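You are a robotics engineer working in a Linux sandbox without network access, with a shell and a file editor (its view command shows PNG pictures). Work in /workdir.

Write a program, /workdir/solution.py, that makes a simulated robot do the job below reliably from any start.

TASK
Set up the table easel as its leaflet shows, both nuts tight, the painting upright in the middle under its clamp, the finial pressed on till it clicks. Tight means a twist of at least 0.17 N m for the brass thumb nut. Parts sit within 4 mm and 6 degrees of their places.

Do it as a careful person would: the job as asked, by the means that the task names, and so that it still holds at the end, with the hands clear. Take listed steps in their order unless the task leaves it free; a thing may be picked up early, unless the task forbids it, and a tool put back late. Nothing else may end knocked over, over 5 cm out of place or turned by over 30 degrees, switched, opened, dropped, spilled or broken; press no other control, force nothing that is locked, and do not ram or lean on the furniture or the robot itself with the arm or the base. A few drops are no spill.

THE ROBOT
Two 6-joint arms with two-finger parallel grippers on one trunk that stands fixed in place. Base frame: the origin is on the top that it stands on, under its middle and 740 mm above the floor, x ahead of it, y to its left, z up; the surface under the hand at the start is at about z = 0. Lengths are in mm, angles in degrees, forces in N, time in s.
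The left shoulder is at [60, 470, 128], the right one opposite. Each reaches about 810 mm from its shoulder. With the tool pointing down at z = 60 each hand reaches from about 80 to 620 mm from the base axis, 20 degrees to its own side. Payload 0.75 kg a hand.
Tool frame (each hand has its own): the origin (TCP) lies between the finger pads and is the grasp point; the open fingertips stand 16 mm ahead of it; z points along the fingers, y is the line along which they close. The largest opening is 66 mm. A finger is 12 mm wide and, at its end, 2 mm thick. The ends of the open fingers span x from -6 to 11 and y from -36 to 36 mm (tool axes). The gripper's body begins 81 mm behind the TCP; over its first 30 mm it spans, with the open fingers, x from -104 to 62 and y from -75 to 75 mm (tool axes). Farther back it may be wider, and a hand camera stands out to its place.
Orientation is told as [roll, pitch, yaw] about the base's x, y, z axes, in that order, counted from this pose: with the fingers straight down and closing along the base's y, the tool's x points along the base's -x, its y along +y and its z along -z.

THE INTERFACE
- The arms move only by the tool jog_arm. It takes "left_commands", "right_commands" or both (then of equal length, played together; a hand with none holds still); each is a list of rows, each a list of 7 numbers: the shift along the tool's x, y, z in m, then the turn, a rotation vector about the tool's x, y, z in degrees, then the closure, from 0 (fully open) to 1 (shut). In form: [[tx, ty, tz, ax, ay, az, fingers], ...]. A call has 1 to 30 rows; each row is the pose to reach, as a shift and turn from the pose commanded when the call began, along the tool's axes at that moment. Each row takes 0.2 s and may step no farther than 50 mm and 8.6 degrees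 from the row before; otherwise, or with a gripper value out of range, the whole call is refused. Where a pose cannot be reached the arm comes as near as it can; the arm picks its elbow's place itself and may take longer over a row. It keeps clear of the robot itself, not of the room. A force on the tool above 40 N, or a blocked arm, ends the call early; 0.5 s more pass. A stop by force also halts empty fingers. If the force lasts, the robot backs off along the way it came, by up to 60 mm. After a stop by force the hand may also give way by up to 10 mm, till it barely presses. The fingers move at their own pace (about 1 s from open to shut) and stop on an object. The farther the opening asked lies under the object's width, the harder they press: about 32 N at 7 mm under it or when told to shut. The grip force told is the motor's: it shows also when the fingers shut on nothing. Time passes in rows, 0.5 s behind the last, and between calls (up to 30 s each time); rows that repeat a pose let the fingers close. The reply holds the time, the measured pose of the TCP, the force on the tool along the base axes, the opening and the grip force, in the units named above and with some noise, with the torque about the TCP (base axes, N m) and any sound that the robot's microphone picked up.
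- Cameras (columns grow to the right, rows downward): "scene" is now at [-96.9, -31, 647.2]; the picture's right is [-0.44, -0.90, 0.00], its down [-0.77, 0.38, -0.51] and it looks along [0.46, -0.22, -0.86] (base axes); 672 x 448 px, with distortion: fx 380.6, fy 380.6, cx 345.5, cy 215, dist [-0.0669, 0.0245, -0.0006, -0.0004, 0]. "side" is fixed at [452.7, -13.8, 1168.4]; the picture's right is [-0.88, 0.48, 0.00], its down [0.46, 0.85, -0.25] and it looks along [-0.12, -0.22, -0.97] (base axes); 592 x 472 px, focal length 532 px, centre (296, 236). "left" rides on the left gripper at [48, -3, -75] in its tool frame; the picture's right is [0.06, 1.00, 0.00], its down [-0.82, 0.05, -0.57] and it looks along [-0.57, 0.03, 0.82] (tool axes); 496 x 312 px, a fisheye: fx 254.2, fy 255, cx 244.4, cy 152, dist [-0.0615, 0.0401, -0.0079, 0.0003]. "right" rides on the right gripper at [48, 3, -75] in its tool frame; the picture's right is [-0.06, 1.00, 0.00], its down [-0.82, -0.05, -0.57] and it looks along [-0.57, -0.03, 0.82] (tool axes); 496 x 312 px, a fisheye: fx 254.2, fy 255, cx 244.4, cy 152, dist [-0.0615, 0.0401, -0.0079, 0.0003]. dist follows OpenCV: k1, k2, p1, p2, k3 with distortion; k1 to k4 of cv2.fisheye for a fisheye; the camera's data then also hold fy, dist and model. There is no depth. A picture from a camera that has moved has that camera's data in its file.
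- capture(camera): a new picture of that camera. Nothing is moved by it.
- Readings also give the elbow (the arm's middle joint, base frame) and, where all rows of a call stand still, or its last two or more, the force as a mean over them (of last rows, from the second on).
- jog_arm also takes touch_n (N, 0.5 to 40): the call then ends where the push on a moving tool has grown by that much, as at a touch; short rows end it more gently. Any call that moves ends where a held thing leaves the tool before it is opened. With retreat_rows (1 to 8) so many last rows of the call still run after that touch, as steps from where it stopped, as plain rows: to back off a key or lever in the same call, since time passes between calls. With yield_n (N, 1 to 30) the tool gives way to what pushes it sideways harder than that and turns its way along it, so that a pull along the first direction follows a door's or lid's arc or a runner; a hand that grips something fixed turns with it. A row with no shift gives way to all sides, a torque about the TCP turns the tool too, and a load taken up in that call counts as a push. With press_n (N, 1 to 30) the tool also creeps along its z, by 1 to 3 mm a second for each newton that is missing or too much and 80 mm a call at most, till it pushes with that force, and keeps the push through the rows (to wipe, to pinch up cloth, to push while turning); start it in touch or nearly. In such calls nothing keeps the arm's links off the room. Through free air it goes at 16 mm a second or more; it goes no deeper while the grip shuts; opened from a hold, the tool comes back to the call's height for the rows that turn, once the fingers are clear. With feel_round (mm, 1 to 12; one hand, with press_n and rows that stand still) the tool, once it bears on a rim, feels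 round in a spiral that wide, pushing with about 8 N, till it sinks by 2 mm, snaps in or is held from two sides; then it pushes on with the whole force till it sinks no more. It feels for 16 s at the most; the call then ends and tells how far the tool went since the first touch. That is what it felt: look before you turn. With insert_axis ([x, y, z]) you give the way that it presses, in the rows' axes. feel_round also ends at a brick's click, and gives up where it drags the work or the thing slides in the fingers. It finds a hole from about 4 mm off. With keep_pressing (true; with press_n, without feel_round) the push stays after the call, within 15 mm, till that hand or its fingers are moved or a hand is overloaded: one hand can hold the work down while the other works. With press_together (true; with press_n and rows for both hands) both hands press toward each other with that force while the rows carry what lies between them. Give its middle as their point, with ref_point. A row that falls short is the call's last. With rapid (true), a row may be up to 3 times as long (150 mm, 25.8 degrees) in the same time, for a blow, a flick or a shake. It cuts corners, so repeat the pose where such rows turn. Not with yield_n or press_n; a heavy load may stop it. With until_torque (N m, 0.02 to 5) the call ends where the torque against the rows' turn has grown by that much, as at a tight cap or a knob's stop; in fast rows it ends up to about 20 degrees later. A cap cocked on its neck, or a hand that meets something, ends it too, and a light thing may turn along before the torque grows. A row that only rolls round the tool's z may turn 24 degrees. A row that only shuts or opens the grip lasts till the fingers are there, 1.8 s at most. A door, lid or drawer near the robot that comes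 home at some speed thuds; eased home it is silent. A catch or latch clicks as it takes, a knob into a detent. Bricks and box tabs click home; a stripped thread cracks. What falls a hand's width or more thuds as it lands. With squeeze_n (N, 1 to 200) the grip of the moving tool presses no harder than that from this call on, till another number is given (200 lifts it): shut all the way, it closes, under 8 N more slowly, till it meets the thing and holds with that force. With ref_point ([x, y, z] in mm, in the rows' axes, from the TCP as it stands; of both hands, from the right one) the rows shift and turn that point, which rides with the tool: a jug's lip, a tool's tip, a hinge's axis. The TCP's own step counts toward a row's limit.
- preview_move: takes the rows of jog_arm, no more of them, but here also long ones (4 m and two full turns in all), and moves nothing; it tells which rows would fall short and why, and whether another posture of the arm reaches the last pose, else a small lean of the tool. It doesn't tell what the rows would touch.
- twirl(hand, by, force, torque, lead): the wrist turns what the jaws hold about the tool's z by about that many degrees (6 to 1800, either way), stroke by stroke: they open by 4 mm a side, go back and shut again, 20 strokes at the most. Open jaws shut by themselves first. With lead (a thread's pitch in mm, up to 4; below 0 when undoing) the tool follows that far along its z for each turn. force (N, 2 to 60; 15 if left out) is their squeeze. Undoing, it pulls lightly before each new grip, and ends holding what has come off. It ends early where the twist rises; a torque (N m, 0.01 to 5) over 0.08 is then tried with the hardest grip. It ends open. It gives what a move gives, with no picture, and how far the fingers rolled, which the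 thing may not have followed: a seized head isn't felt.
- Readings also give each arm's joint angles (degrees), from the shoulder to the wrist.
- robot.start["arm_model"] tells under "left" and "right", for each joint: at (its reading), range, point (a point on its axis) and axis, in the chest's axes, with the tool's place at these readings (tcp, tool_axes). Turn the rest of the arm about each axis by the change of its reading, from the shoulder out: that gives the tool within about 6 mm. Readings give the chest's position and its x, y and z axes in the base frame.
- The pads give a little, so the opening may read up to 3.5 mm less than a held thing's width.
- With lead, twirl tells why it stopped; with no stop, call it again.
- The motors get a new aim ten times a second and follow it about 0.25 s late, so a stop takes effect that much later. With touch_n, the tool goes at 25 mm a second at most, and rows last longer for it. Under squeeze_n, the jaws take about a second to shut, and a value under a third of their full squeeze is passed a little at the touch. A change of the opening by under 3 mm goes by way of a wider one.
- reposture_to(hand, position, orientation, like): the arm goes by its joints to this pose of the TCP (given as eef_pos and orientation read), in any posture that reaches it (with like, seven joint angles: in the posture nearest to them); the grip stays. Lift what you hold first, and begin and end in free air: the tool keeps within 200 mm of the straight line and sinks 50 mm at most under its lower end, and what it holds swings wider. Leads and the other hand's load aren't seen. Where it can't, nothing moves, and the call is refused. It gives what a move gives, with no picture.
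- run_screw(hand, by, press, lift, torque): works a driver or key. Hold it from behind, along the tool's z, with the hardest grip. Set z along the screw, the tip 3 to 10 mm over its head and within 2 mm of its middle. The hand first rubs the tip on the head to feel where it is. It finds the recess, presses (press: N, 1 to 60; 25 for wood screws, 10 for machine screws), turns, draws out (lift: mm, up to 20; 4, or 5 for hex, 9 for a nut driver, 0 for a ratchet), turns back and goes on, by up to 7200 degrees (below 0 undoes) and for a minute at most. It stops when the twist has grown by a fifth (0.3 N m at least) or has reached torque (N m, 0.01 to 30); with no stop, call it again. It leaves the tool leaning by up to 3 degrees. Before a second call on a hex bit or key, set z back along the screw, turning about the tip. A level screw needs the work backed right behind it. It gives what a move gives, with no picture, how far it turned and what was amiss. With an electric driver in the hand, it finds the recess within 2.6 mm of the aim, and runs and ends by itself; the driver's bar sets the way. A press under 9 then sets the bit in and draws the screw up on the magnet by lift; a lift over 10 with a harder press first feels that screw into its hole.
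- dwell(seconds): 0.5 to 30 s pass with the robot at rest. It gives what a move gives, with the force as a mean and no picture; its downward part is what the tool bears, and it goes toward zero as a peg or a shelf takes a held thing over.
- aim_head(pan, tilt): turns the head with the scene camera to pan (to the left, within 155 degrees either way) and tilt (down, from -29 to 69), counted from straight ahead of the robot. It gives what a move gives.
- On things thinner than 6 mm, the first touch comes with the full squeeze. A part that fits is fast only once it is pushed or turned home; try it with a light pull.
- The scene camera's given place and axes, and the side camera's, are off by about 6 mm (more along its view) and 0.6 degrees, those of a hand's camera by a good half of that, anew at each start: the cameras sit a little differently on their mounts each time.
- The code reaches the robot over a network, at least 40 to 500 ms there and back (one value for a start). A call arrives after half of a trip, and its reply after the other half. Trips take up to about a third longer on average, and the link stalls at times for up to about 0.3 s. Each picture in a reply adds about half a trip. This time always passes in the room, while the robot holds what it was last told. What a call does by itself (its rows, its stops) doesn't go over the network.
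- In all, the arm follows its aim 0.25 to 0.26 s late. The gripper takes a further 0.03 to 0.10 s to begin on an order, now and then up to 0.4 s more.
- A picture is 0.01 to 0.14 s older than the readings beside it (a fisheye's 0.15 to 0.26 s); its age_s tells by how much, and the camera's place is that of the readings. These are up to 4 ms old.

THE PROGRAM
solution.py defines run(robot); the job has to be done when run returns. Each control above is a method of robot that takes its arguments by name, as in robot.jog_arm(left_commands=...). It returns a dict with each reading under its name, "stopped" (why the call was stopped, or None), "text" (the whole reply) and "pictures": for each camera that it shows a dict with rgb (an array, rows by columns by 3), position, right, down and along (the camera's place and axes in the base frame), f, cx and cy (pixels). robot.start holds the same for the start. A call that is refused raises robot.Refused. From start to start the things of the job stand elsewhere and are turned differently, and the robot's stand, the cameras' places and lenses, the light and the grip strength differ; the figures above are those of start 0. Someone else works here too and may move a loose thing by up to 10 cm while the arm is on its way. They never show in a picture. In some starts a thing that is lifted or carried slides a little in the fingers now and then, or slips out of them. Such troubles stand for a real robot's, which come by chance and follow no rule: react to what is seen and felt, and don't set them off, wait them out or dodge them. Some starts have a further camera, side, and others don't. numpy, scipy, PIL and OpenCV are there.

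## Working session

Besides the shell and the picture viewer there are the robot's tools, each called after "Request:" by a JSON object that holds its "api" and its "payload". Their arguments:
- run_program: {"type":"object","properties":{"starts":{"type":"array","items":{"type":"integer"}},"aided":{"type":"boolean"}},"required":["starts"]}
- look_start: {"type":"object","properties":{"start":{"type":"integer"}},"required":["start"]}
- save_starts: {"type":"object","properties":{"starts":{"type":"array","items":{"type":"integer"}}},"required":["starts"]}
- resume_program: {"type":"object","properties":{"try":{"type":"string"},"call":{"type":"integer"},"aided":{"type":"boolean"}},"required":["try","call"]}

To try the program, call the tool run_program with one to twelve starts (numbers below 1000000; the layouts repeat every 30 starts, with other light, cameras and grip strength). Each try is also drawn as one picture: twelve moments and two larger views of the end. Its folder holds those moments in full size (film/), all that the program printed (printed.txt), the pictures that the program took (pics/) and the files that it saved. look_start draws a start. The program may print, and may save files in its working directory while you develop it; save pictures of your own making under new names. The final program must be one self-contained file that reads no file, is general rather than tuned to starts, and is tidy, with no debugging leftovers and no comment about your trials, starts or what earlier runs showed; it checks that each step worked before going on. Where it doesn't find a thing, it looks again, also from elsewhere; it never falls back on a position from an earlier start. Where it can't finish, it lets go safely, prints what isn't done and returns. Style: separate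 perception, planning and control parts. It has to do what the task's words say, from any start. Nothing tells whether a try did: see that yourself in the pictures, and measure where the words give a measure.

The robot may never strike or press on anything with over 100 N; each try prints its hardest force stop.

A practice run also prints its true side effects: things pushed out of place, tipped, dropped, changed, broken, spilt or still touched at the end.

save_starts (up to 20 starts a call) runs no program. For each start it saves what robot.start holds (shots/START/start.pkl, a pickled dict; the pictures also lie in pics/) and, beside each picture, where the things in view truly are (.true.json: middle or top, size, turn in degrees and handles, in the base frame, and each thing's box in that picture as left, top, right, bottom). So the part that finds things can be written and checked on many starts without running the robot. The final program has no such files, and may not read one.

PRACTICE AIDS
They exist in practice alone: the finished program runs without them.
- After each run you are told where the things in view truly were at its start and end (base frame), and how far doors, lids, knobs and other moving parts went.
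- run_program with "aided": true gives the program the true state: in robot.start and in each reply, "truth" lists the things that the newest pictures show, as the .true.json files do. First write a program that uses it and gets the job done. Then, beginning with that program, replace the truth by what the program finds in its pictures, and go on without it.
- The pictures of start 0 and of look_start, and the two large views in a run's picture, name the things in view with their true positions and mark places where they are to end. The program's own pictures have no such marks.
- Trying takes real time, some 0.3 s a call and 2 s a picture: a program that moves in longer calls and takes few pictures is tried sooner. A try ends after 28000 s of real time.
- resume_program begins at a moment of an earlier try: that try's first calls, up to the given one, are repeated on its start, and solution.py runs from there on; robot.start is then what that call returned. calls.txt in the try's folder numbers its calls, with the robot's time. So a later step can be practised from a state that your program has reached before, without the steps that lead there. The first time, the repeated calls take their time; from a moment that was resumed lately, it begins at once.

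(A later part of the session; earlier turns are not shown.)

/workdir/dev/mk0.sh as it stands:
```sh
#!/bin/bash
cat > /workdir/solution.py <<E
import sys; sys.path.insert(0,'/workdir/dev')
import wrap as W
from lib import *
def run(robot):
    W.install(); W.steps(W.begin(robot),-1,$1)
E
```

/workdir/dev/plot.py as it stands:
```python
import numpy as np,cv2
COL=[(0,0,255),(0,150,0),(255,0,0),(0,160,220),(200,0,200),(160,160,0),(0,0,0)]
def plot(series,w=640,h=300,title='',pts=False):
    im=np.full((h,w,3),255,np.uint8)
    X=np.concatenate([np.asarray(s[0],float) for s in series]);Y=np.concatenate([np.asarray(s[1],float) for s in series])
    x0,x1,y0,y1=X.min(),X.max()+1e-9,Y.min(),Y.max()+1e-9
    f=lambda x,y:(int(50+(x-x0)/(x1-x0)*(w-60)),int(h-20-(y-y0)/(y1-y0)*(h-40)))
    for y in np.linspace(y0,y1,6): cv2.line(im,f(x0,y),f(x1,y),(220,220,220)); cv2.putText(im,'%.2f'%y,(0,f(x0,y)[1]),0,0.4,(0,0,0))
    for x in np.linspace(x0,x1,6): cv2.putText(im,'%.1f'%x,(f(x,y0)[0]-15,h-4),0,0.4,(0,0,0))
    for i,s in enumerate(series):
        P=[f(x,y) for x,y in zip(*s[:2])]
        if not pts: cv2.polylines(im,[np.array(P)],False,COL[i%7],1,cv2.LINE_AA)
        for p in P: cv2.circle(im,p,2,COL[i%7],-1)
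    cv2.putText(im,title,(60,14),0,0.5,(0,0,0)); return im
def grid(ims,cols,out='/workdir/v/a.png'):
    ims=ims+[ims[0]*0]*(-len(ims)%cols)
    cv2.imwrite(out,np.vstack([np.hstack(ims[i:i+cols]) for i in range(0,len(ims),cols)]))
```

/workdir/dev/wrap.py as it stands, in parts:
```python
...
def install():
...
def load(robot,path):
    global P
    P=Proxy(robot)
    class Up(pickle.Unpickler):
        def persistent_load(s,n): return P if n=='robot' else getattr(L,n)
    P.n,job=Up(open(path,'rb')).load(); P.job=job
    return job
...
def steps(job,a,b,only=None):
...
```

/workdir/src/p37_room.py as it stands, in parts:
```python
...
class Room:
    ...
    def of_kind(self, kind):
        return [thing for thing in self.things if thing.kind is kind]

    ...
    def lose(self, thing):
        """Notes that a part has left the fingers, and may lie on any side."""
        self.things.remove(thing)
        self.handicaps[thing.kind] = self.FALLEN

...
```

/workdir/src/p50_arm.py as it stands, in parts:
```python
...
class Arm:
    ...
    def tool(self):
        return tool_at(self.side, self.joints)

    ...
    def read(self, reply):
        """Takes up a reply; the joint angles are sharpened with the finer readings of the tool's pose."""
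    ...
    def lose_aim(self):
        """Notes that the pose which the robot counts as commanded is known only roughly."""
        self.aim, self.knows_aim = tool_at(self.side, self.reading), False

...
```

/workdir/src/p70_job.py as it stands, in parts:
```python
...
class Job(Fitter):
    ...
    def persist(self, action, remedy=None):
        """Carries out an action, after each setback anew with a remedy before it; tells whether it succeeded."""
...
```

```bash
cd /workdir; cat > solution.py <<'EOF'
import sys; sys.path.insert(0,'/workdir/dev')
import wrap as W
from lib import *
def run(robot):
    W.install(); job=W.load(robot,'/workdir/runs/048_start187/ck_6.pkl'); job.room.handicaps={}
    for a in job.arms.values(): a.read(robot.start)
    arm=job.arms['right']; arm.lose_aim(); arm.closure=1.0
    nut=min(job.room.of_kind(NUT),key=lambda t:np.linalg.norm(t.frame[:2,3]-(256,-470)))
    job.place=arm.tool[:3,3]; job.room.lose(nut)
    job.persist(functools.partial(job.recover,STEPS[6]))
    W.steps(job,6,8)
EOF
```

```text
(no output)
```

Request:
{"api": "resume_program", "payload": {"try": "048_start187", "call": 312}}

```text
start 187: the program ran to its end; ended at 1325 s after 375 calls; force stops 0; side effects: none; picture: runs/052_start187/film.png
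truly, at the start (base frame, mm): easel base middle [310.0, -229.0, 28.0], turned -85.0 degrees; easel post middle [288.0, -401.0, 84.0], turned -89.0 degrees; square collar middle [436.0, -148.0, 11.0], turned -62.0 degrees; easel post middle [343.0, -400.0, 84.0], turned -89.0 degrees; square collar middle [331.0, -74.0, 11.0], turned -98.0 degrees; canvas ledge middle [217.0, 21.0, 8.0], turned -119.0 degrees; head rail middle [313.0, 39.0, 7.0], turned -90.0 degrees; easel mast middle [398.0, -399.0, 106.0], turned -89.0 degrees; tulip painting middle [462.0, -3.0, 83.0], turned -101.0 degrees; canvas clamp middle [380.0, 98.0, 10.0], turned -96.0 degrees; water dipper middle [433.0, -512.0, 19.0], turned -80.0 degrees; short round brush middle [193.0, -402.0, 70.0], turned -89.0 degrees; short round brush middle [238.0, -401.0, 70.0], turned -89.0 degrees; brass thumb nut middle [190.0, -507.0, 7.0], turned -25.0 degrees; brass thumb nut middle [260.0, -465.0, 7.0], turned -3.0 degrees; wooden finial middle [256.0, -506.0, 11.0], turned 11.0 degrees
truly, at the end (base frame, mm): easel base middle [310.0, -229.0, 28.0], turned -85.0 degrees; easel post middle [338.0, -177.0, 105.0], turned 93.0 degrees; square collar middle [339.0, -277.0, 63.0], turned -176.0 degrees; easel post middle [346.0, -276.0, 105.0], turned -87.0 degrees; square collar middle [331.0, -177.0, 63.0], turned -176.0 degrees; canvas ledge middle [327.0, -228.0, 83.0], turned -85.0 degrees; head rail middle [353.0, -225.0, 162.0], turned -85.0 degrees; easel mast middle [398.0, -399.0, 106.0], turned -89.0 degrees; tulip painting middle [462.0, -3.0, 83.0], turned -101.0 degrees; canvas clamp middle [380.0, 98.0, 10.0], turned -96.0 degrees; water dipper middle [433.0, -512.0, 19.0], turned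 -80.0 degrees; short round brush middle [193.0, -402.0, 70.0], turned -89.0 degrees; short round brush middle [238.0, -402.0, 70.0], turned -89.0 degrees; brass thumb nut middle [351.0, -175.0, 176.0], turned -160.0 degrees; brass thumb nut middle [359.0, -275.0, 176.0], turned 70.0 degrees; wooden finial middle [256.0, -506.0, 11.0], turned 11.0 degrees
cpu 139
```

```bash
cd /workdir; d=$(ls -d runs/* | tail -1); echo $d; grep -v "   fit\|twist\|push" $d/log.txt | cut -c1-150 | head -70
```

```text
runs/052_start187
[303 586s]   confirm rack True colour 0.93 [ 294. -406.] -90
[303 586s]   confirm mast True colour 0.92 [ 393. -406.] -92
[303 586s]   confirm finial True colour 0.97 [ 251. -508.] 0
[303 586s]   find nut 1.74 [ 183. -512.   -0.] 0 up [0. 0. 1.]
[303 586s]   find nut 1.35 [ 191. -508.   12.] -60 up [-0.  1.  0.]
[303 586s]   find nut 1.5 [ 182. -512.   14.] 0 up [ 0. -0. -1.]
[303 586s]   confirm nut True colour 0.96 [ 183. -512.] 0
[303 586s]   find nut 1.72 [ 208. -463.   -0.] 0 up [ 0. -0.  1.]
[303 586s]   find nut 1.52 [ 216. -466.   12.] -104 up [ 0.  1. -0.]
[303 586s]   find nut 1.71 [ 207. -463.   14.] 0 up [ 0. -0. -1.]
[303 586s] == checkpoint 6
[303 586s] STEP 6 left nut
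[303 586s]  work nut [ 183. -512.   -0.] right cost 3.54 tilt 28 w 23.5 open 41.5 
[305 591s]   find nut 1.77 [ 185. -512.   -0.] 0 up [-0.  0.  1.]
[305 591s]   find nut 1.21 [ 182. -501.   12.] 15 up [-0.  1. -0.]
[305 591s]   find nut 1.42 [ 184. -511.   14.] 0 up [-0. -0. -1.]
[305 591s]   confirm nut True colour 1.00 [ 185. -512.] 0
[305 591s]  work nut [ 185. -512.   -0.] right cost 3.35 tilt 28 w 23.5 open 41.5 
[307 594s]   confirm nut True colour 1.00 [ 185. -512.] 0
[311 598s]  picked 22.5 q [-17.  -3. 145.  -1.  66.  -1.]
[314 604s]    reply jog_arm heard: thud / stopped in row 10 (right hand): the held thing left the tool; the commanded pose is now the measured one
[314 604s] SETBACK stopped in row 10 (right hand): the held thing left the tool; the commanded pose is now the measured one
[320 612s]   confirm base True colour 0.88 [ 308. -234.] -86
[320 612s]   confirm rack True colour 0.91 [ 290. -406.] -90
[320 612s]   confirm finial True colour 1.00 [ 251. -511.] 0
[320 612s]   find nut 1.72 [ 208. -463.   -0.] 0 up [ 0. -0.  1.]
[320 612s]   find nut 1.54 [ 210. -474.   12.] -179 up [-0.  1.  0.]
[320 612s]   find nut 1.72 [ 208. -463.   14.] 0 up [ 0. -0. -1.]
[320 612s]   confirm nut True colour 1.00 [ 208. -463.] 0
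[320 612s]   find nut 0.75 [ 239. -456.   -0.] 0 up [-0. -0.  1.]
[320 612s]   find nut 0.73 [ 235. -453.   12.] -1 up [-0.  1. -0.]
[320 612s]   find nut 0.6 [ 238. -456.   14.] 0 up [-0. -0. -1.]
[322 618s]   find nut 1.18 [ 239. -456.    0.] 0 up [-0.  0.  1.]
[322 618s]   find nut 1.18 [ 239. -457.   12.] 90 up [-0.  1. -0.]
[322 618s]   find nut 1.08 [ 241. -461.   14.] 0 up [-0.  0. -1.]
[328 630s]   find nut 1.77 [ 239. -457.   -0.] 0 up [ 0. -0.  1.]
[328 630s]   find nut 1.39 [ 246. -463.   12.] -135 up [0. 1. 0.]
[328 630s]   find nut 1.58 [ 239. -457.   14.] 0 up [-0.  0. -1.]
[328 630s]  work nut [ 239. -457.   -0.] right cost 7.82 tilt -28 w 23.5 open 32.5 
[330 643s]   find nut 1.81 [ 239. -456.   -0.] 0 up [ 0. -0.  1.]
[330 643s]   find nut 1.31 [ 248. -467.   12.] -139 up [0. 1. 0.]
[330 643s]   find nut 1.48 [ 209. -464.   14.] 0 up [ 0.  0. -1.]
[330 643s]   confirm nut True colour 0.98 [ 239. -456.] 0
[330 643s]  work nut [ 239. -456.   -0.] right cost 6.74 tilt -28 w 23.5 open 32.5 
[332 653s]   confirm nut True colour 1.00 [ 239. -456.] 0
[336 657s]  picked 22.5 q [ -15.   -1.  141.   19.   64. -154.]
[341 667s]  brought; release 0.0 q [ 30.   6.  91.  30.  80. -64.]
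[349 678s]  SEATED 0.17 -0.12 6.24
[351 681s]   confirm nut True colour 0.98 [ 352. -183.] -36
[355 686s]  picked 22.8 q [ 41.  17.  74.   7.  98. -13.]
[363 696s]   regrip [-1.1 -0.3  5.4]
[371 709s]   regrip [-1.1  0.3  4.7]
[377 720s]   regrip [-1.3 -0.1  4.1]
[385 732s]   regrip [-1.4  0.1  2.8]
[391 742s]   regrip [-1.4  0.3  2.4]
[398 753s]   regrip [-1.7  0.8  1.3]
[405 764s]   regrip [-1.5  0.1  0.2]
[406 768s]    reply jog_arm stopped in row 13 (right hand): the torque grew by the amount asked; the commanded pose is now the measured one
[416 780s]  SEATED -0.05 -0.25 -0.73
[416 780s] == checkpoint 7
[416 780s] STEP 7 right nut
[416 780s]  work nut [ 208. -463.   14.] right cost 29.44 tilt -140 w 23.5 open 32.5 relay [145. -95.  12.]
[418 789s]   confirm nut True colour 0.31 [ 208. -464.] 0
[418 789s]  work nut [ 208. -464.   14.] right cost 29.79 tilt -140 w 23.5 open 41.5 relay [145. -95.  12.]
[420 793s]   confirm nut False colour 0.12 [ 208. -464.] 0
[420 793s] SETBACK the nut isn't where it was seen
[422 796s]   confirm rack True colour 1.00 [ 293. -406.] -90
[422 796s]   confirm finial True colour 1.00 [ 251. -512.] 0
[422 796s]   find nut 1.8 [ 207. -463.   -0.] 0 up [-0.  0.  1.]
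[422 796s]   find nut 1.66 [ 208. -474.   12.] -179 up [-0.  1.  0.]
```

```bash
cd /workdir; grep -v "   fit\|twist\|push\|regrip\|confirm rack\|confirm fin" runs/052_start187/log.txt | cut -c1-130 | awk '/^\[422/{f=1} f' | sed 's/  */ /g' | head -64
```

```text
[422 796s] find nut 1.8 [ 207. -463. -0.] 0 up [-0. 0. 1.]
[422 796s] find nut 1.66 [ 208. -474. 12.] -179 up [-0. 1. 0.]
[422 796s] find nut 1.74 [ 207. -463. 14.] 0 up [-0. -0. -1.]
[422 796s] work nut [ 207. -463. -0.] right cost 5.89 tilt 30 w 23.5 open 41.5 
[424 800s] find nut 1.48 [ 208. -463. -0.] 0 up [-0. 0. 1.]
[424 800s] find nut 1.33 [ 209. -474. 12.] -179 up [0. 1. 0.]
[424 800s] find nut 1.4 [ 208. -463. 14.] 0 up [-0. 0. -1.]
[424 800s] confirm nut True colour 0.69 [ 208. -463.] 0
[424 800s] work nut [ 208. -463. -0.] right cost 5.53 tilt 30 w 23.5 open 41.5 
[426 804s] confirm nut True colour 0.59 [ 208. -464.] 0
[432 810s] picked 22.3 q [-21. -2. 145. 17. 65. 20.]
[439 835s] SLIPPED [-2.3 0. 4.3 -0.1 -3.9 -0.1]
[440 837s] brought; release 0.0 q [ 47. 1. 95. -26. 90. -91.]
[446 844s] reply jog_arm heard: thud
[457 864s] SETBACK the right nut isn't seen on the easel
[459 867s] confirm painting True colour 0.58 [464. -10.] -102
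[461 870s] find nut 1.38 [ 477. -345. -0.] 0 up [ 0. -0. 1.]
[461 870s] find nut 1.43 [ 469. -340. 12.] 60 up [-0. 1. -0.]
[461 870s] find nut 1.28 [ 478. -346. 14.] 0 up [ 0. 0. -1.]
[461 870s] work nut [ 477. -345. -0.] right cost 4.49 tilt 0 w 23.5 open 41.5 
[463 875s] find nut 0.8 [ 479. -347. -0.] 0 up [ 0. -0. 1.]
[463 875s] find nut 1.18 [ 478. -357. 12.] 166 up [-0. 1. 0.]
[463 875s] find nut 1.04 [ 478. -346. 14.] 0 up [-0. -0. -1.]
[463 875s] confirm nut False colour 0.20 [ 477. -345.] 0
[463 875s] SETBACK the nut isn't where it was seen
[465 880s] find nut 0.74 [399. 94. 12.] 166 up [ 0. 1. -0.]
[465 880s] find nut 0.71 [398. 103. 14.] 0 up [-0. 0. -1.]
[467 884s] confirm base True colour 0.76 [ 309. -235.] -86
[467 884s] find nut 1.36 [ 478. -346. -0.] 0 up [ 0. -0. 1.]
[467 884s] find nut 1.34 [ 472. -355. 12.] 150 up [0. 1. 0.]
[467 884s] find nut 1.31 [ 478. -347. 14.] 0 up [ 0. -0. -1.]
[471 890s] find nut 1.08 [ 476. -347. 0.] 0 up [-0. 0. 1.]
[471 890s] find nut 1.22 [ 470. -355. 12.] 150 up [0. 1. 0.]
[471 890s] find nut 0.89 [ 477. -347. 14.] 0 up [-0. 0. -1.]
[475 897s] confirm stand True colour 0.81 [459. -9.] -102
[475 897s] find nut 0.81 [401. 102. 12.] -77 up [-0. 1. -0.]
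[475 897s] find nut 0.63 [396. 98. 14.] 0 up [ 0. -0. -1.]
[475 897s] find nut 1.53 [ 476. -346. 0.] 0 up [-0. 0. 1.]
[475 897s] find nut 1.4 [ 469. -340. 12.] 59 up [ 0. 1. -0.]
[475 897s] find nut 1.34 [ 477. -346. 14.] 0 up [-0. 0. -1.]
[475 897s] work nut [ 476. -346. 0.] right cost 4.89 tilt 0 w 23.5 open 41.5 
[477 903s] find nut 1.1 [ 481. -351. -0.] 0 up [0. 0. 1.]
[477 903s] find nut 1.26 [ 483. -356. 12.] -164 up [-0. 1. 0.]
[477 903s] find nut 1.05 [ 479. -346. 14.] 0 up [-0. -0. -1.]
[477 903s] confirm nut True colour 0.86 [ 483. -356.] -165
[477 903s] work nut [ 483. -356. 12.] right cost 27.33 tilt 90 w 23.5 open 32.5 relay [145. 5. 12.]
[481 925s] confirm nut True colour 0.96 [ 480. -353.] -164
[485 930s] picked 22.8 q [ 17. 21. 104. -0. 48. 91.]
[490 941s] SLIPPED [-6.7 -0.5 14.6 0.5 -6.2 -0.5]
[496 949s] work nut [145. 5. 12.] right cost 5.84 tilt 40 w 23.5 open 41.5 
[498 953s] find nut 1.45 [155. -4. -0.] 0 up [ 0. -0. 1.]
[498 953s] find nut 1.4 [155. -4. 12.] 46 up [-0. 1. 0.]
[498 953s] find nut 1.5 [152. -1. 14.] 0 up [-0. 0. -1.]
[498 953s] confirm nut True colour 0.95 [152. -1.] 0
[498 953s] work nut [152. -1. 14.] left cost 27.35 tilt -140 w 23.5 open 41.5 relay [155. -85. 12.]
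[511 993s] calibrated [ 0.2 0.2 -0.6 -0.8 0.8 2.5] [-2.7 1.4 -4.2 -0.1 0.4 0. ] [ 309.4 -235. 0.1] -86.26
[514 1001s] find nut 0.66 [152. -2. -0.] 0 up [-0. 0. 1.]
[514 1001s] find nut 0.66 [150. -7. 12.] 139 up [-0. 1. 0.]
[514 1001s] confirm nut True colour 0.12 [151. -2.] 0
[514 1001s] work nut [151. -2. 14.] left cost 26.57 tilt -140 w 23.5 open 41.5 relay [155. -85. 12.]
[516 1008s] confirm nut False colour 0.09 [151. -2.] 0
[516 1008s] SETBACK the nut isn't where it was seen
[518 1012s] find nut 0.95 [405. 93. 12.] -91 up [-0. 1. -0.]
[518 1012s] find nut 0.58 [396. 95. 14.] 0 up [ 0. 0. -1.]
```

```bash
cd /workdir; dev/mk0.sh 15; rm -rf /tmp/src_053; cp -r src /tmp/src_053
```

```text
(no output)
```

Request:
{"api": "run_program", "payload": {"starts": [420,422,423,429,430,432,434,435,436,437,438,440]}}

```text
start 420: the program ran to its end; ended at 1045 s after 667 calls; force stops 0; side effects: none; picture: runs/053_start420/film.png
truly, at the start (base frame, mm): easel base middle [280.0, -221.0, 28.0], turned -81.0 degrees; easel post middle [304.0, -411.0, 84.0], turned -86.0 degrees; square collar middle [406.0, -51.0, 11.0], turned -67.0 degrees; easel post middle [359.0, -407.0, 84.0], turned -86.0 degrees; square collar middle [286.0, -63.0, 11.0], turned -126.0 degrees; canvas ledge middle [177.0, 40.0, 8.0], turned -60.0 degrees; head rail middle [302.0, 51.0, 7.0], turned -75.0 degrees; easel mast middle [414.0, -403.0, 106.0], turned -86.0 degrees; tulip painting middle [491.0, -48.0, 83.0], turned -124.0 degrees; canvas clamp middle [427.0, 70.0, 10.0], turned -82.0 degrees; water dipper middle [405.0, -535.0, 19.0], turned -84.0 degrees; short round brush middle [209.0, -418.0, 70.0], turned -86.0 degrees; short round brush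 middle [254.0, -414.0, 70.0], turned -86.0 degrees; brass thumb nut middle [325.0, -536.0, 7.0], turned 5.0 degrees; brass thumb nut middle [217.0, -507.0, 7.0], turned -15.0 degrees; wooden finial middle [341.0, -493.0, 11.0], turned 0.0 degrees
truly, at the end (base frame, mm): easel base middle [280.0, -221.0, 28.0], turned -81.0 degrees; easel post middle [304.0, -166.0, 105.0], turned 97.0 degrees; square collar middle [296.0, -168.0, 63.0], turned -82.0 degrees; easel post middle [319.0, -265.0, 105.0], turned -83.0 degrees; square collar middle [312.0, -266.0, 63.0], turned -171.0 degrees; canvas ledge middle [297.0, -218.0, 83.0], turned -81.0 degrees; head rail middle [322.0, -215.0, 162.0], turned -81.0 degrees; easel mast middle [325.0, -214.0, 177.0], turned -81.0 degrees; tulip painting middle [301.0, -219.0, 161.0], turned -81.0 degrees; canvas clamp middle [324.0, -213.0, 237.0], turned -81.0 degrees; water dipper middle [217.0, -153.0, 31.0], turned 22.0 degrees; short round brush middle [230.0, -297.0, 70.0], turned 62.0 degrees; short round brush middle [258.0, -321.0, 70.0], turned 151.0 degrees; brass thumb nut middle [316.0, -165.0, 176.0], turned -10.0 degrees; brass thumb nut middle [331.0, -263.0, 176.0], turned 91.0 degrees; wooden finial middle [343.0, -210.0, 276.0], turned -60.0 degrees
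cpu 85

start 422: the program ran to its end; ended at 1077 s after 671 calls; force stops 0; side effects: none; picture: runs/053_start422/film.png
truly, at the start (base frame, mm): easel base middle [261.0, -224.0, 28.0], turned -84.0 degrees; easel post middle [338.0, -398.0, 84.0], turned -89.0 degrees; square collar middle [351.0, -59.0, 11.0], turned -111.0 degrees; easel post middle [393.0, -397.0, 84.0], turned -89.0 degrees; square collar middle [303.0, -51.0, 11.0], turned -103.0 degrees; canvas ledge middle [162.0, 0.0, 8.0], turned -109.0 degrees; head rail middle [275.0, 50.0, 7.0], turned -83.0 degrees; easel mast middle [448.0, -395.0, 106.0], turned -89.0 degrees; tulip painting middle [453.0, -41.0, 83.0], turned -78.0 degrees; canvas clamp middle [363.0, 103.0, 10.0], turned -79.0 degrees; water dipper middle [496.0, -494.0, 19.0], turned -119.0 degrees; short round brush middle [243.0, -400.0, 70.0], turned -89.0 degrees; short round brush middle [288.0, -399.0, 70.0], turned -89.0 degrees; brass thumb nut middle [216.0, -469.0, 7.0], turned -22.0 degrees; brass thumb nut middle [279.0, -510.0, 7.0], turned 2.0 degrees; wooden finial middle [386.0, -476.0, 11.0], turned 21.0 degrees
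truly, at the end (base frame, mm): easel base middle [261.0, -225.0, 28.0], turned -85.0 degrees; easel post middle [289.0, -172.0, 105.0], turned -176.0 degrees; square collar middle [290.0, -272.0, 63.0], turned -175.0 degrees; easel post middle [298.0, -271.0, 105.0], turned -86.0 degrees; square collar middle [281.0, -173.0, 63.0], turned -86.0 degrees; canvas ledge middle [278.0, -223.0, 83.0], turned -85.0 degrees; head rail middle [304.0, -221.0, 162.0], turned -85.0 degrees; easel mast middle [307.0, -220.0, 177.0], turned 95.0 degrees; tulip painting middle [283.0, -222.0, 161.0], turned -85.0 degrees; canvas clamp middle [307.0, -220.0, 237.0], turned -85.0 degrees; water dipper middle [202.0, -155.0, 31.0], turned 43.0 degrees; short round brush middle [207.0, -298.0, 70.0], turned -77.0 degrees; short round brush middle [234.0, -324.0, 70.0], turned 49.0 degrees; brass thumb nut middle [311.0, -270.0, 176.0], turned -78.0 degrees; brass thumb nut middle [302.0, -171.0, 176.0], turned 9.0 degrees; wooden finial middle [326.0, -219.0, 276.0], turned -19.0 degrees
cpu 98

start 423: the program ran to its end; ended at 1046 s after 633 calls; force stops 0; side effects: none; picture: runs/053_start423/film.png
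truly, at the start (base frame, mm): easel base middle [321.0, -217.0, 28.0], turned -80.0 degrees; easel post middle [300.0, -411.0, 84.0], turned -88.0 degrees; square collar middle [342.0, -40.0, 11.0], turned -98.0 degrees; easel post middle [355.0, -409.0, 84.0], turned -88.0 degrees; square collar middle [411.0, -38.0, 11.0], turned -66.0 degrees; canvas ledge middle [155.0, 23.0, 8.0], turned -56.0 degrees; head rail middle [276.0, 12.0, 7.0], turned -109.0 degrees; easel mast middle [410.0, -407.0, 106.0], turned -88.0 degrees; tulip painting middle [492.0, -15.0, 83.0], turned -105.0 degrees; canvas clamp middle [387.0, 66.0, 10.0], turned -91.0 degrees; water dipper middle [433.0, -531.0, 19.0], turned -87.0 degrees; short round brush middle [205.0, -414.0, 70.0], turned -88.0 degrees; short round brush middle [250.0, -412.0, 70.0], turned -88.0 degrees; brass thumb nut middle [188.0, -509.0, 7.0], turned 6.0 degrees; brass thumb nut middle [285.0, -499.0, 7.0], turned -9.0 degrees; wooden finial middle [346.0, -484.0, 11.0], turned -14.0 degrees
truly, at the end (base frame, mm): easel base middle [322.0, -217.0, 28.0], turned -80.0 degrees; easel post middle [362.0, -260.0, 105.0], turned -171.0 degrees; square collar middle [337.0, -163.0, 63.0], turned -171.0 degrees; easel post middle [344.0, -162.0, 105.0], turned -82.0 degrees; square collar middle [354.0, -262.0, 63.0], turned -80.0 degrees; canvas ledge middle [338.0, -214.0, 83.0], turned -80.0 degrees; head rail middle [364.0, -210.0, 162.0], turned -80.0 degrees; easel mast middle [366.0, -209.0, 177.0], turned -80.0 degrees; tulip painting middle [343.0, -212.0, 161.0], turned -80.0 degrees; canvas clamp middle [366.0, -209.0, 237.0], turned -80.0 degrees; water dipper middle [257.0, -151.0, 31.0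], turned 72.0 degrees; short round brush middle [274.0, -294.0, 70.0], turned 63.0 degrees; short round brush middle [302.0, -318.0, 70.0], turned 62.0 degrees; brass thumb nut middle [374.0, -258.0, 176.0], turned 109.0 degrees; brass thumb nut middle [357.0, -160.0, 176.0], turned -3.0 degrees; wooden finial middle [385.0, -206.0, 276.0], turned 27.0 degrees
cpu 81

start 429: the program ran to its end; ended at 1093 s after 656 calls; force stops 0; side effects: none; picture: runs/053_start429/film.png
truly, at the start (base frame, mm): easel base middle [339.0, -219.0, 28.0], turned -89.0 degrees; easel post middle [276.0, -395.0, 84.0], turned -93.0 degrees; square collar middle [496.0, -164.0, 11.0], turned -87.0 degrees; easel post middle [331.0, -398.0, 84.0], turned -93.0 degrees; square collar middle [412.0, -24.0, 11.0], turned -77.0 degrees; canvas ledge middle [210.0, 1.0, 8.0], turned -104.0 degrees; head rail middle [303.0, -1.0, 7.0], turned -91.0 degrees; easel mast middle [386.0, -401.0, 106.0], turned -93.0 degrees; tulip painting middle [519.0, 30.0, 83.0], turned -112.0 degrees; canvas clamp middle [358.0, 113.0, 10.0], turned -67.0 degrees; water dipper middle [463.0, -405.0, 19.0], turned -63.0 degrees; short round brush middle [181.0, -389.0, 70.0], turned -93.0 degrees; short round brush middle [226.0, -392.0, 70.0], turned -93.0 degrees; brass thumb nut middle [242.0, -529.0, 7.0], turned 15.0 degrees; brass thumb nut middle [182.0, -501.0, 7.0], turned 12.0 degrees; wooden finial middle [435.0, -466.0, 11.0], turned -8.0 degrees
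truly, at the end (base frame, mm): easel base middle [339.0, -219.0, 28.0], turned -89.0 degrees; easel post middle [370.0, -168.0, 105.0], turned 89.0 degrees; square collar middle [365.0, -268.0, 63.0], turned -179.0 degrees; easel post middle [372.0, -268.0, 105.0], turned -90.0 degrees; square collar middle [363.0, -168.0, 63.0], turned -90.0 degrees; canvas ledge middle [356.0, -218.0, 83.0], turned -89.0 degrees; head rail middle [382.0, -218.0, 162.0], turned -89.0 degrees; easel mast middle [385.0, -218.0, 177.0], turned -89.0 degrees; tulip painting middle [361.0, -219.0, 161.0], turned -89.0 degrees; canvas clamp middle [385.0, -218.0, 237.0], turned -89.0 degrees; water dipper middle [285.0, -146.0, 31.0], turned 148.0 degrees; short round brush middle [280.0, -288.0, 70.0], turned 54.0 degrees; short round brush middle [305.0, -316.0, 70.0], turned 76.0 degrees; brass thumb nut middle [383.0, -168.0, 176.0], turned 62.0 degrees; brass thumb nut middle [385.0, -268.0, 176.0], turned 131.0 degrees; wooden finial middle [403.0, -218.0, 276.0], turned -59.0 degrees
cpu 84

start 430: the program ran to its end; ended at 1368 s after 735 calls; force stops 0; side effects: none; picture: runs/053_start430/film.png
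truly, at the start (base frame, mm): easel base middle [333.0, -156.0, 28.0], turned -88.0 degrees; easel post middle [237.0, -355.0, 84.0], turned -83.0 degrees; square collar middle [455.0, -37.0, 11.0], turned -103.0 degrees; easel post middle [292.0, -348.0, 84.0], turned -83.0 degrees; square collar middle [355.0, 75.0, 11.0], turned -82.0 degrees; canvas ledge middle [113.0, -43.0, 8.0], turned -87.0 degrees; head rail middle [266.0, 72.0, 7.0], turned -120.0 degrees; easel mast middle [346.0, -342.0, 106.0], turned -83.0 degrees; tulip painting middle [520.0, 58.0, 83.0], turned -79.0 degrees; canvas clamp middle [375.0, 167.0, 10.0], turned -56.0 degrees; water dipper middle [441.0, -429.0, 19.0], turned -88.0 degrees; short round brush middle [143.0, -366.0, 70.0], turned -83.0 degrees; short round brush middle [188.0, -360.0, 70.0], turned -83.0 degrees; brass thumb nut middle [236.0, -463.0, 7.0], turned -12.0 degrees; brass thumb nut middle [298.0, -475.0, 7.0], turned 13.0 degrees; wooden finial middle [426.0, -319.0, 11.0], turned 0.0 degrees
truly, at the end (base frame, mm): easel base middle [333.0, -156.0, 28.0], turned -88.0 degrees; easel post middle [367.0, -205.0, 105.0], turned 2.0 degrees; square collar middle [359.0, -205.0, 63.0], turned -88.0 degrees; easel post middle [363.0, -105.0, 105.0], turned 2.0 degrees; square collar middle [355.0, -105.0, 63.0], turned -179.0 degrees; canvas ledge middle [350.0, -155.0, 83.0], turned -88.0 degrees; head rail middle [376.0, -155.0, 162.0], turned -88.0 degrees; easel mast middle [379.0, -155.0, 177.0], turned -88.0 degrees; tulip painting middle [355.0, -158.0, 161.0], turned -88.0 degrees; canvas clamp middle [380.0, -156.0, 236.0], turned -88.0 degrees; water dipper middle [278.0, -82.0, 31.0], turned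 93.0 degrees; short round brush middle [275.0, -226.0, 70.0], turned 47.0 degrees; short round brush middle [300.0, -253.0, 70.0], turned 115.0 degrees; brass thumb nut middle [380.0, -204.0, 176.0], turned -75.0 degrees; brass thumb nut middle [376.0, -104.0, 176.0], turned -128.0 degrees; wooden finial middle [399.0, -155.0, 276.0], turned -29.0 degrees
cpu 96

start 432: the program ran to its end; ended at 1410 s after 877 calls; force stops 0; side effects: none; picture: runs/053_start432/film.png
truly, at the start (base frame, mm): easel base middle [294.0, -222.0, 28.0], turned -93.0 degrees; easel post middle [309.0, -401.0, 84.0], turned -90.0 degrees; square collar middle [394.0, -73.0, 11.0], turned -86.0 degrees; easel post middle [364.0, -401.0, 84.0], turned -90.0 degrees; square collar middle [508.0, -103.0, 11.0], turned -96.0 degrees; canvas ledge middle [144.0, 6.0, 8.0], turned -68.0 degrees; head rail middle [263.0, 0.0, 7.0], turned -123.0 degrees; easel mast middle [419.0, -401.0, 106.0], turned -90.0 degrees; tulip painting middle [575.0, -71.0, 83.0], turned -101.0 degrees; canvas clamp middle [453.0, 38.0, 10.0], turned -80.0 degrees; water dipper middle [401.0, -478.0, 19.0], turned -104.0 degrees; short round brush middle [214.0, -401.0, 70.0], turned -90.0 degrees; short round brush middle [259.0, -401.0, 70.0], turned -90.0 degrees; brass thumb nut middle [148.0, -364.0, 7.0], turned 34.0 degrees; brass thumb nut middle [218.0, -474.0, 7.0], turned 34.0 degrees; wooden finial middle [324.0, -465.0, 11.0], turned 6.0 degrees
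truly, at the end (base frame, mm): easel base middle [294.0, -222.0, 28.0], turned -93.0 degrees; easel post middle [330.0, -173.0, 105.0], turned 177.0 degrees; square collar middle [322.0, -173.0, 63.0], turned -93.0 degrees; easel post middle [324.0, -273.0, 105.0], turned -93.0 degrees; square collar middle [316.0, -273.0, 63.0], turned -3.0 degrees; canvas ledge middle [312.0, -223.0, 83.0], turned -93.0 degrees; head rail middle [338.0, -224.0, 162.0], turned -93.0 degrees; easel mast middle [341.0, -224.0, 177.0], turned 87.0 degrees; tulip painting middle [317.0, -223.0, 161.0], turned -93.0 degrees; canvas clamp middle [342.0, -224.0, 236.0], turned -93.0 degrees; water dipper middle [246.0, -145.0, 31.0], turned 154.0 degrees; short round brush middle [230.0, -287.0, 70.0], turned -63.0 degrees; short round brush middle [253.0, -316.0, 70.0], turned 169.0 degrees; brass thumb nut middle [343.0, -174.0, 176.0], turned -156.0 degrees; brass thumb nut middle [338.0, -274.0, 176.0], turned -51.0 degrees; wooden finial middle [361.0, -225.0, 275.0], turned 27.0 degrees
cpu 121

start 434: the program ran to its end; ended at 1076 s after 631 calls; force stops 0; side effects: none; picture: runs/053_start434/film.png
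truly, at the start (base frame, mm): easel base middle [245.0, -168.0, 28.0], turned -83.0 degrees; easel post middle [271.0, -350.0, 84.0], turned -96.0 degrees; square collar middle [378.0, -13.0, 11.0], turned -97.0 degrees; easel post middle [326.0, -356.0, 84.0], turned -96.0 degrees; square collar middle [316.0, 32.0, 11.0], turned -87.0 degrees; canvas ledge middle [176.0, 51.0, 8.0], turned -82.0 degrees; head rail middle [261.0, 41.0, 7.0], turned -98.0 degrees; easel mast middle [380.0, -362.0, 106.0], turned -96.0 degrees; tulip painting middle [464.0, 108.0, 83.0], turned -105.0 degrees; canvas clamp middle [327.0, 149.0, 10.0], turned -95.0 degrees; water dipper middle [472.0, -395.0, 19.0], turned -63.0 degrees; short round brush middle [177.0, -340.0, 70.0], turned -96.0 degrees; short round brush middle [221.0, -345.0, 70.0], turned -96.0 degrees; brass thumb nut middle [284.0, -489.0, 7.0], turned -22.0 degrees; brass thumb nut middle [303.0, -439.0, 7.0], turned 15.0 degrees; wooden finial middle [367.0, -457.0, 11.0], turned 11.0 degrees
truly, at the end (base frame, mm): easel base middle [245.0, -169.0, 28.0], turned -83.0 degrees; easel post middle [271.0, -115.0, 105.0], turned -175.0 degrees; square collar middle [264.0, -117.0, 63.0], turned 5.0 degrees; easel post middle [283.0, -215.0, 105.0], turned 96.0 degrees; square collar middle [276.0, -216.0, 63.0], turned 96.0 degrees; canvas ledge middle [262.0, -167.0, 83.0], turned -83.0 degrees; head rail middle [288.0, -164.0, 162.0], turned -83.0 degrees; easel mast middle [291.0, -164.0, 177.0], turned -83.0 degrees; tulip painting middle [266.0, -167.0, 161.0], turned -83.0 degrees; canvas clamp middle [291.0, -164.0, 237.0], turned -83.0 degrees; water dipper middle [185.0, -100.0, 31.0], turned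 100.0 degrees; short round brush middle [193.0, -243.0, 70.0], turned -60.0 degrees; short round brush middle [220.0, -268.0, 70.0], turned -106.0 degrees; brass thumb nut middle [284.0, -114.0, 176.0], turned -49.0 degrees; brass thumb nut middle [296.0, -213.0, 176.0], turned 95.0 degrees; wooden finial middle [309.0, -161.0, 276.0], turned -58.0 degrees
cpu 82

start 435: the program ran to its end; ended at 1143 s after 621 calls; force stops 0; side effects: none; picture: runs/053_start435/film.png
truly, at the start (base frame, mm): easel base middle [286.0, -227.0, 28.0], turned -95.0 degrees; easel post middle [294.0, -408.0, 84.0], turned -90.0 degrees; square collar middle [387.0, -56.0, 11.0], turned -86.0 degrees; easel post middle [349.0, -408.0, 84.0], turned -90.0 degrees; square collar middle [354.0, 23.0, 11.0], turned -97.0 degrees; canvas ledge middle [166.0, 7.0, 8.0], turned -122.0 degrees; head rail middle [285.0, 22.0, 7.0], turned -84.0 degrees; easel mast middle [404.0, -408.0, 106.0], turned -90.0 degrees; tulip painting middle [455.0, -102.0, 83.0], turned -98.0 degrees; canvas clamp middle [383.0, 117.0, 10.0], turned -55.0 degrees; water dipper middle [406.0, -546.0, 19.0], turned -57.0 degrees; short round brush middle [199.0, -408.0, 70.0], turned -90.0 degrees; short round brush middle [244.0, -408.0, 70.0], turned -90.0 degrees; brass thumb nut middle [206.0, -523.0, 7.0], turned -13.0 degrees; brass thumb nut middle [251.0, -475.0, 7.0], turned 8.0 degrees; wooden finial middle [338.0, -488.0, 11.0], turned 6.0 degrees
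truly, at the end (base frame, mm): easel base middle [286.0, -227.0, 28.0], turned -95.0 degrees; easel post middle [314.0, -280.0, 105.0], turned 174.0 degrees; square collar middle [315.0, -179.0, 63.0], turned -96.0 degrees; easel post middle [322.0, -180.0, 105.0], turned -6.0 degrees; square collar middle [306.0, -279.0, 63.0], turned -95.0 degrees; canvas ledge middle [303.0, -228.0, 83.0], turned -95.0 degrees; head rail middle [329.0, -231.0, 162.0], turned -95.0 degrees; easel mast middle [332.0, -231.0, 177.0], turned -95.0 degrees; tulip painting middle [308.0, -230.0, 161.0], turned -95.0 degrees; canvas clamp middle [332.0, -231.0, 237.0], turned -95.0 degrees; water dipper middle [240.0, -148.0, 31.0], turned 66.0 degrees; short round brush middle [220.0, -289.0, 70.0], turned 47.0 degrees; short round brush middle [241.0, -320.0, 70.0], turned 144.0 degrees; brass thumb nut middle [335.0, -181.0, 176.0], turned 112.0 degrees; brass thumb nut middle [327.0, -281.0, 176.0], turned 124.0 degrees; wooden finial middle [351.0, -232.0, 276.0], turned -82.0 degrees
cpu 80

start 436: the program ran to its end; ended at 1195 s after 669 calls; force stops 0; side effects: none; picture: runs/053_start436/film.png
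truly, at the start (base frame, mm): easel base middle [269.0, -169.0, 28.0], turned -92.0 degrees; easel post middle [268.0, -351.0, 84.0], turned -91.0 degrees; square collar middle [437.0, -48.0, 11.0], turned -118.0 degrees; easel post middle [323.0, -352.0, 84.0], turned -91.0 degrees; square collar middle [401.0, 20.0, 11.0], turned -58.0 degrees; canvas ledge middle [181.0, 71.0, 8.0], turned -79.0 degrees; head rail middle [310.0, 53.0, 7.0], turned -100.0 degrees; easel mast middle [378.0, -353.0, 106.0], turned -91.0 degrees; tulip painting middle [469.0, 58.0, 83.0], turned -97.0 degrees; canvas clamp middle [380.0, 156.0, 10.0], turned -74.0 degrees; water dipper middle [313.0, -497.0, 19.0], turned -67.0 degrees; short round brush middle [173.0, -349.0, 70.0], turned -91.0 degrees; short round brush middle [218.0, -350.0, 70.0], turned -91.0 degrees; brass thumb nut middle [186.0, -451.0, 7.0], turned 10.0 degrees; brass thumb nut middle [292.0, -439.0, 7.0], turned 3.0 degrees; wooden finial middle [411.0, -418.0, 11.0], turned 28.0 degrees
truly, at the end (base frame, mm): easel base middle [269.0, -169.0, 28.0], turned -92.0 degrees; easel post middle [303.0, -121.0, 105.0], turned 176.0 degrees; square collar middle [291.0, -220.0, 63.0], turned 178.0 degrees; easel post middle [298.0, -221.0, 105.0], turned -3.0 degrees; square collar middle [295.0, -120.0, 63.0], turned -93.0 degrees; canvas ledge middle [286.0, -170.0, 83.0], turned -92.0 degrees; head rail middle [311.0, -171.0, 162.0], turned -92.0 degrees; easel mast middle [314.0, -171.0, 177.0], turned 88.0 degrees; tulip painting middle [290.0, -171.0, 161.0], turned -93.0 degrees; canvas clamp middle [314.0, -171.0, 237.0], turned -92.0 degrees; water dipper middle [220.0, -92.0, 31.0], turned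 -31.0 degrees; short round brush middle [205.0, -235.0, 70.0], turned -56.0 degrees; short round brush middle [228.0, -264.0, 70.0], turned -116.0 degrees; brass thumb nut middle [311.0, -221.0, 176.0], turned -126.0 degrees; brass thumb nut middle [315.0, -121.0, 176.0], turned -27.0 degrees; wooden finial middle [333.0, -172.0, 276.0], turned 28.0 degrees
cpu 85

start 437: the program ran to its end; ended at 1177 s after 688 calls; force stops 0; side effects: none; picture: runs/053_start437/film.png
truly, at the start (base frame, mm): easel base middle [275.0, -161.0, 28.0], turned -93.0 degrees; easel post middle [220.0, -359.0, 84.0], turned -88.0 degrees; square collar middle [371.0, 7.0, 11.0], turned -89.0 degrees; easel post middle [275.0, -357.0, 84.0], turned -88.0 degrees; square collar middle [426.0, -54.0, 11.0], turned -59.0 degrees; canvas ledge middle [119.0, -28.0, 8.0], turned -86.0 degrees; head rail middle [283.0, 45.0, 7.0], turned -119.0 degrees; easel mast middle [330.0, -356.0, 106.0], turned -88.0 degrees; tulip painting middle [464.0, 71.0, 83.0], turned -103.0 degrees; canvas clamp middle [273.0, 155.0, 10.0], turned -66.0 degrees; water dipper middle [424.0, -369.0, 19.0], turned -117.0 degrees; short round brush middle [125.0, -362.0, 70.0], turned -88.0 degrees; short round brush middle [170.0, -361.0, 70.0], turned -88.0 degrees; brass thumb nut middle [286.0, -474.0, 7.0], turned 2.0 degrees; brass thumb nut middle [185.0, -431.0, 7.0], turned -31.0 degrees; wooden finial middle [347.0, -434.0, 11.0], turned -28.0 degrees
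truly, at the end (base frame, mm): easel base middle [275.0, -161.0, 28.0], turned -93.0 degrees; easel post middle [310.0, -113.0, 105.0], turned -5.0 degrees; square collar middle [303.0, -112.0, 63.0], turned -94.0 degrees; easel post middle [304.0, -213.0, 105.0], turned -5.0 degrees; square collar middle [296.0, -212.0, 63.0], turned 176.0 degrees; canvas ledge middle [292.0, -162.0, 83.0], turned -93.0 degrees; head rail middle [318.0, -163.0, 162.0], turned -93.0 degrees; easel mast middle [321.0, -164.0, 177.0], turned -93.0 degrees; tulip painting middle [296.0, -163.0, 161.0], turned -93.0 degrees; canvas clamp middle [321.0, -164.0, 237.0], turned -93.0 degrees; water dipper middle [227.0, -83.0, 31.0], turned 61.0 degrees; short round brush middle [211.0, -225.0, 70.0], turned -56.0 degrees; short round brush middle [222.0, -436.0, 4.0], turned 125.0 degrees; brass thumb nut middle [323.0, -113.0, 176.0], turned -55.0 degrees; brass thumb nut middle [317.0, -213.0, 176.0], turned 39.0 degrees; wooden finial middle [339.0, -165.0, 276.0], turned -104.0 degrees
cpu 170

start 438: the program ran to its end; ended at 1119 s after 726 calls; force stops 0; side effects: none; picture: runs/053_start438/film.png
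truly, at the start (base frame, mm): easel base middle [329.0, -213.0, 28.0], turned -92.0 degrees; easel post middle [302.0, -410.0, 84.0], turned -89.0 degrees; square collar middle [465.0, -83.0, 11.0], turned -66.0 degrees; easel post middle [357.0, -409.0, 84.0], turned -89.0 degrees; square collar middle [416.0, 20.0, 11.0], turned -62.0 degrees; canvas ledge middle [188.0, 0.0, 8.0], turned -99.0 degrees; head rail middle [287.0, 3.0, 7.0], turned -88.0 degrees; easel mast middle [412.0, -408.0, 106.0], turned -89.0 degrees; tulip painting middle [566.0, -22.0, 83.0], turned -61.0 degrees; canvas clamp middle [437.0, 107.0, 10.0], turned -55.0 degrees; water dipper middle [387.0, -545.0, 19.0], turned -119.0 degrees; short round brush middle [207.0, -411.0, 70.0], turned -89.0 degrees; short round brush middle [252.0, -410.0, 70.0], turned -89.0 degrees; brass thumb nut middle [189.0, -489.0, 7.0], turned -15.0 degrees; brass thumb nut middle [235.0, -506.0, 7.0], turned 25.0 degrees; wooden finial middle [435.0, -481.0, 11.0], turned -23.0 degrees
truly, at the end (base frame, mm): easel base middle [329.0, -213.0, 28.0], turned -92.0 degrees; easel post middle [363.0, -164.0, 105.0], turned -2.0 degrees; square collar middle [353.0, -264.0, 63.0], turned -92.0 degrees; easel post middle [360.0, -264.0, 105.0], turned -92.0 degrees; canvas ledge middle [347.0, -214.0, 83.0], turned -92.0 degrees; head rail middle [373.0, -215.0, 162.0], turned -92.0 degrees; easel mast middle [376.0, -215.0, 177.0], turned -92.0 degrees; tulip painting middle [352.0, -215.0, 161.0], turned -92.0 degrees; canvas clamp middle [376.0, -215.0, 236.0], turned -92.0 degrees; water dipper middle [279.0, -137.0, 31.0], turned -94.0 degrees; short round brush middle [267.0, -280.0, 70.0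], turned -62.0 degrees; short round brush middle [290.0, -308.0, 70.0], turned 50.0 degrees; brass thumb nut middle [373.0, -265.0, 176.0], turned -124.0 degrees; brass thumb nut middle [377.0, -165.0, 176.0], turned -50.0 degrees; wooden finial middle [395.0, -216.0, 276.0], turned -3.0 degrees; peg block middle [311.0, -410.0, 14.0], turned -90.0 degrees
cpu 91

start 440: the program ran to its end; ended at 1069 s after 638 calls; force stops 0; side effects: none; picture: runs/053_start440/film.png
truly, at the start (base frame, mm): easel base middle [334.0, -218.0, 28.0], turned -99.0 degrees; easel post middle [324.0, -405.0, 84.0], turned -89.0 degrees; square collar middle [362.0, -54.0, 11.0], turned -92.0 degrees; easel post middle [379.0, -404.0, 84.0], turned -89.0 degrees; square collar middle [391.0, -12.0, 11.0], turned -87.0 degrees; canvas ledge middle [112.0, -8.0, 8.0], turned -90.0 degrees; head rail middle [311.0, 5.0, 7.0], turned -85.0 degrees; easel mast middle [434.0, -403.0, 106.0], turned -89.0 degrees; tulip painting middle [466.0, -21.0, 83.0], turned -92.0 degrees; canvas clamp middle [359.0, 120.0, 10.0], turned -107.0 degrees; water dipper middle [357.0, -540.0, 19.0], turned -76.0 degrees; short round brush middle [229.0, -407.0, 70.0], turned -89.0 degrees; short round brush middle [274.0, -406.0, 70.0], turned -89.0 degrees; brass thumb nut middle [124.0, -350.0, 7.0], turned -8.0 degrees; brass thumb nut middle [280.0, -508.0, 7.0], turned -16.0 degrees; wooden finial middle [376.0, -481.0, 11.0], turned -33.0 degrees
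truly, at the end (base frame, mm): easel base middle [334.0, -218.0, 28.0], turned -99.0 degrees; easel post middle [374.0, -174.0, 105.0], turned -101.0 degrees; square collar middle [367.0, -172.0, 63.0], turned -100.0 degrees; easel post middle [358.0, -272.0, 105.0], turned -10.0 degrees; square collar middle [350.0, -271.0, 63.0], turned -100.0 degrees; canvas ledge middle [351.0, -220.0, 83.0], turned -99.0 degrees; head rail middle [376.0, -225.0, 162.0], turned -99.0 degrees; easel mast middle [379.0, -225.0, 177.0], turned 81.0 degrees; tulip painting middle [355.0, -221.0, 161.0], turned -99.0 degrees; canvas clamp middle [379.0, -225.0, 237.0], turned -99.0 degrees; water dipper middle [294.0, -136.0, 31.0], turned -40.0 degrees; short round brush middle [263.0, -275.0, 70.0], turned -69.0 degrees; short round brush middle [283.0, -307.0, 70.0], turned 44.0 degrees; brass thumb nut middle [370.0, -274.0, 176.0], turned 163.0 degrees; brass thumb nut middle [387.0, -176.0, 176.0], turned -51.0 degrees; wooden finial middle [398.0, -228.0, 276.0], turned -43.0 degrees
cpu 89
```

```bash
cd /workdir; python3 dev/sm.py 053 | sed 's/rough \[leaflet\] wall [-0-9.]* 8.0; //'
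```

```text
420 wall -656.0 25.0; 7:high6.19; 10:LR-clamp; 11:slip@557; 11:pecks5; DONE 15 1044s
422 0:slip@38; 7:high7.82; 8:pecks6; 10:LR-clamp; 10:CLAMP ISN'T WHERE IT WAS SEEN@536; 10:slip@550x2; DONE 15 1077s
423 7:high5.74; 8:pecks5; 9:FINGERS DIDN'T GET DOWN TO PAINTING@441; 13:RED BRUSH ISN'T WHERE IT WAS SEEN@576; 14:slip@628; DONE 15 1046s
429 5:pecks6; 6:pecks4; 7:high5.96; 14:slip@651; DONE 15 1092s
430 rough [stand, leaflet, ledge] wall -611.0 11.0; 6:high6.4; 7:NUT ISN'T WHERE IT WAS SEEN@323; 7:high6.46; 9:L; 9:FINGERS DIDN'T GET DOWN TO PAINTING@528; 10:LR-clamp; 10:high4.41; 10:high4.0; 10:slip@631; DONE 15 1368s
432 rough [stand] wall -653.0 8.0; 5:pecks5; 6:high6.84; 7:high6.61; 11:high5.5; 11:high7.83; 11:high4.12; 11:high5.53; 11:high7.27x2; 11:high4.44; 11:high5.33; 11:high7.52; 11:FINIAL DOESN'T COME DOWN TO ITS SEAT@616x4; 11:high5.65x2; 11:high7.4; 11:high3.69; 11:high5.79; 11:high7.62; 11:high4.65; 11:high5.84; 11:high7.59; 11:high5.83; 11:high7.85; 11:high7.35; 11:high4.16; 11:high5.43; 11:high4.54; 11:high5.47; 11:high7.56; 11:high5.07; 11:high6.29; 11:high8.25; 11:high6.21; 11:high8.2; 11:high6.15; 14:BLUE BRUSH ISN'T WHERE IT WAS SEEN@850; 14:slip@872; DONE 15 1410s
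434 5:pecks5; 9:L; 10:LR-clamp; 12:slip@569; DONE 15 1076s
435 5:pecks4; 6:high5.83; 7:high6.63; 12:slip@550; DONE 15 1143s
436 7:high6.39; 10:LR-clamp; DONE 15 1195s
437 7:high6.56; 8:high3.49; 10:LR-clamp; 14:BLUE BRUSH WASN'T SEEN IN FINGERS@627x4; 14:slip@633x2; 14:BLUE BRUSH ISN'T WHERE IT WAS SEEN@660x2; 14:NO GRASP WAS FOUND@685x2; DONE 14 1177s
438 rough [stand] wall -650.0 8.0; 6:high7.52; 7:high7.68; 8:pecks4; 9:L; 10:LR-clamp; DONE 15 1118s
440 4:R-ledge; 7:high7.25; DONE 15 1069s
```

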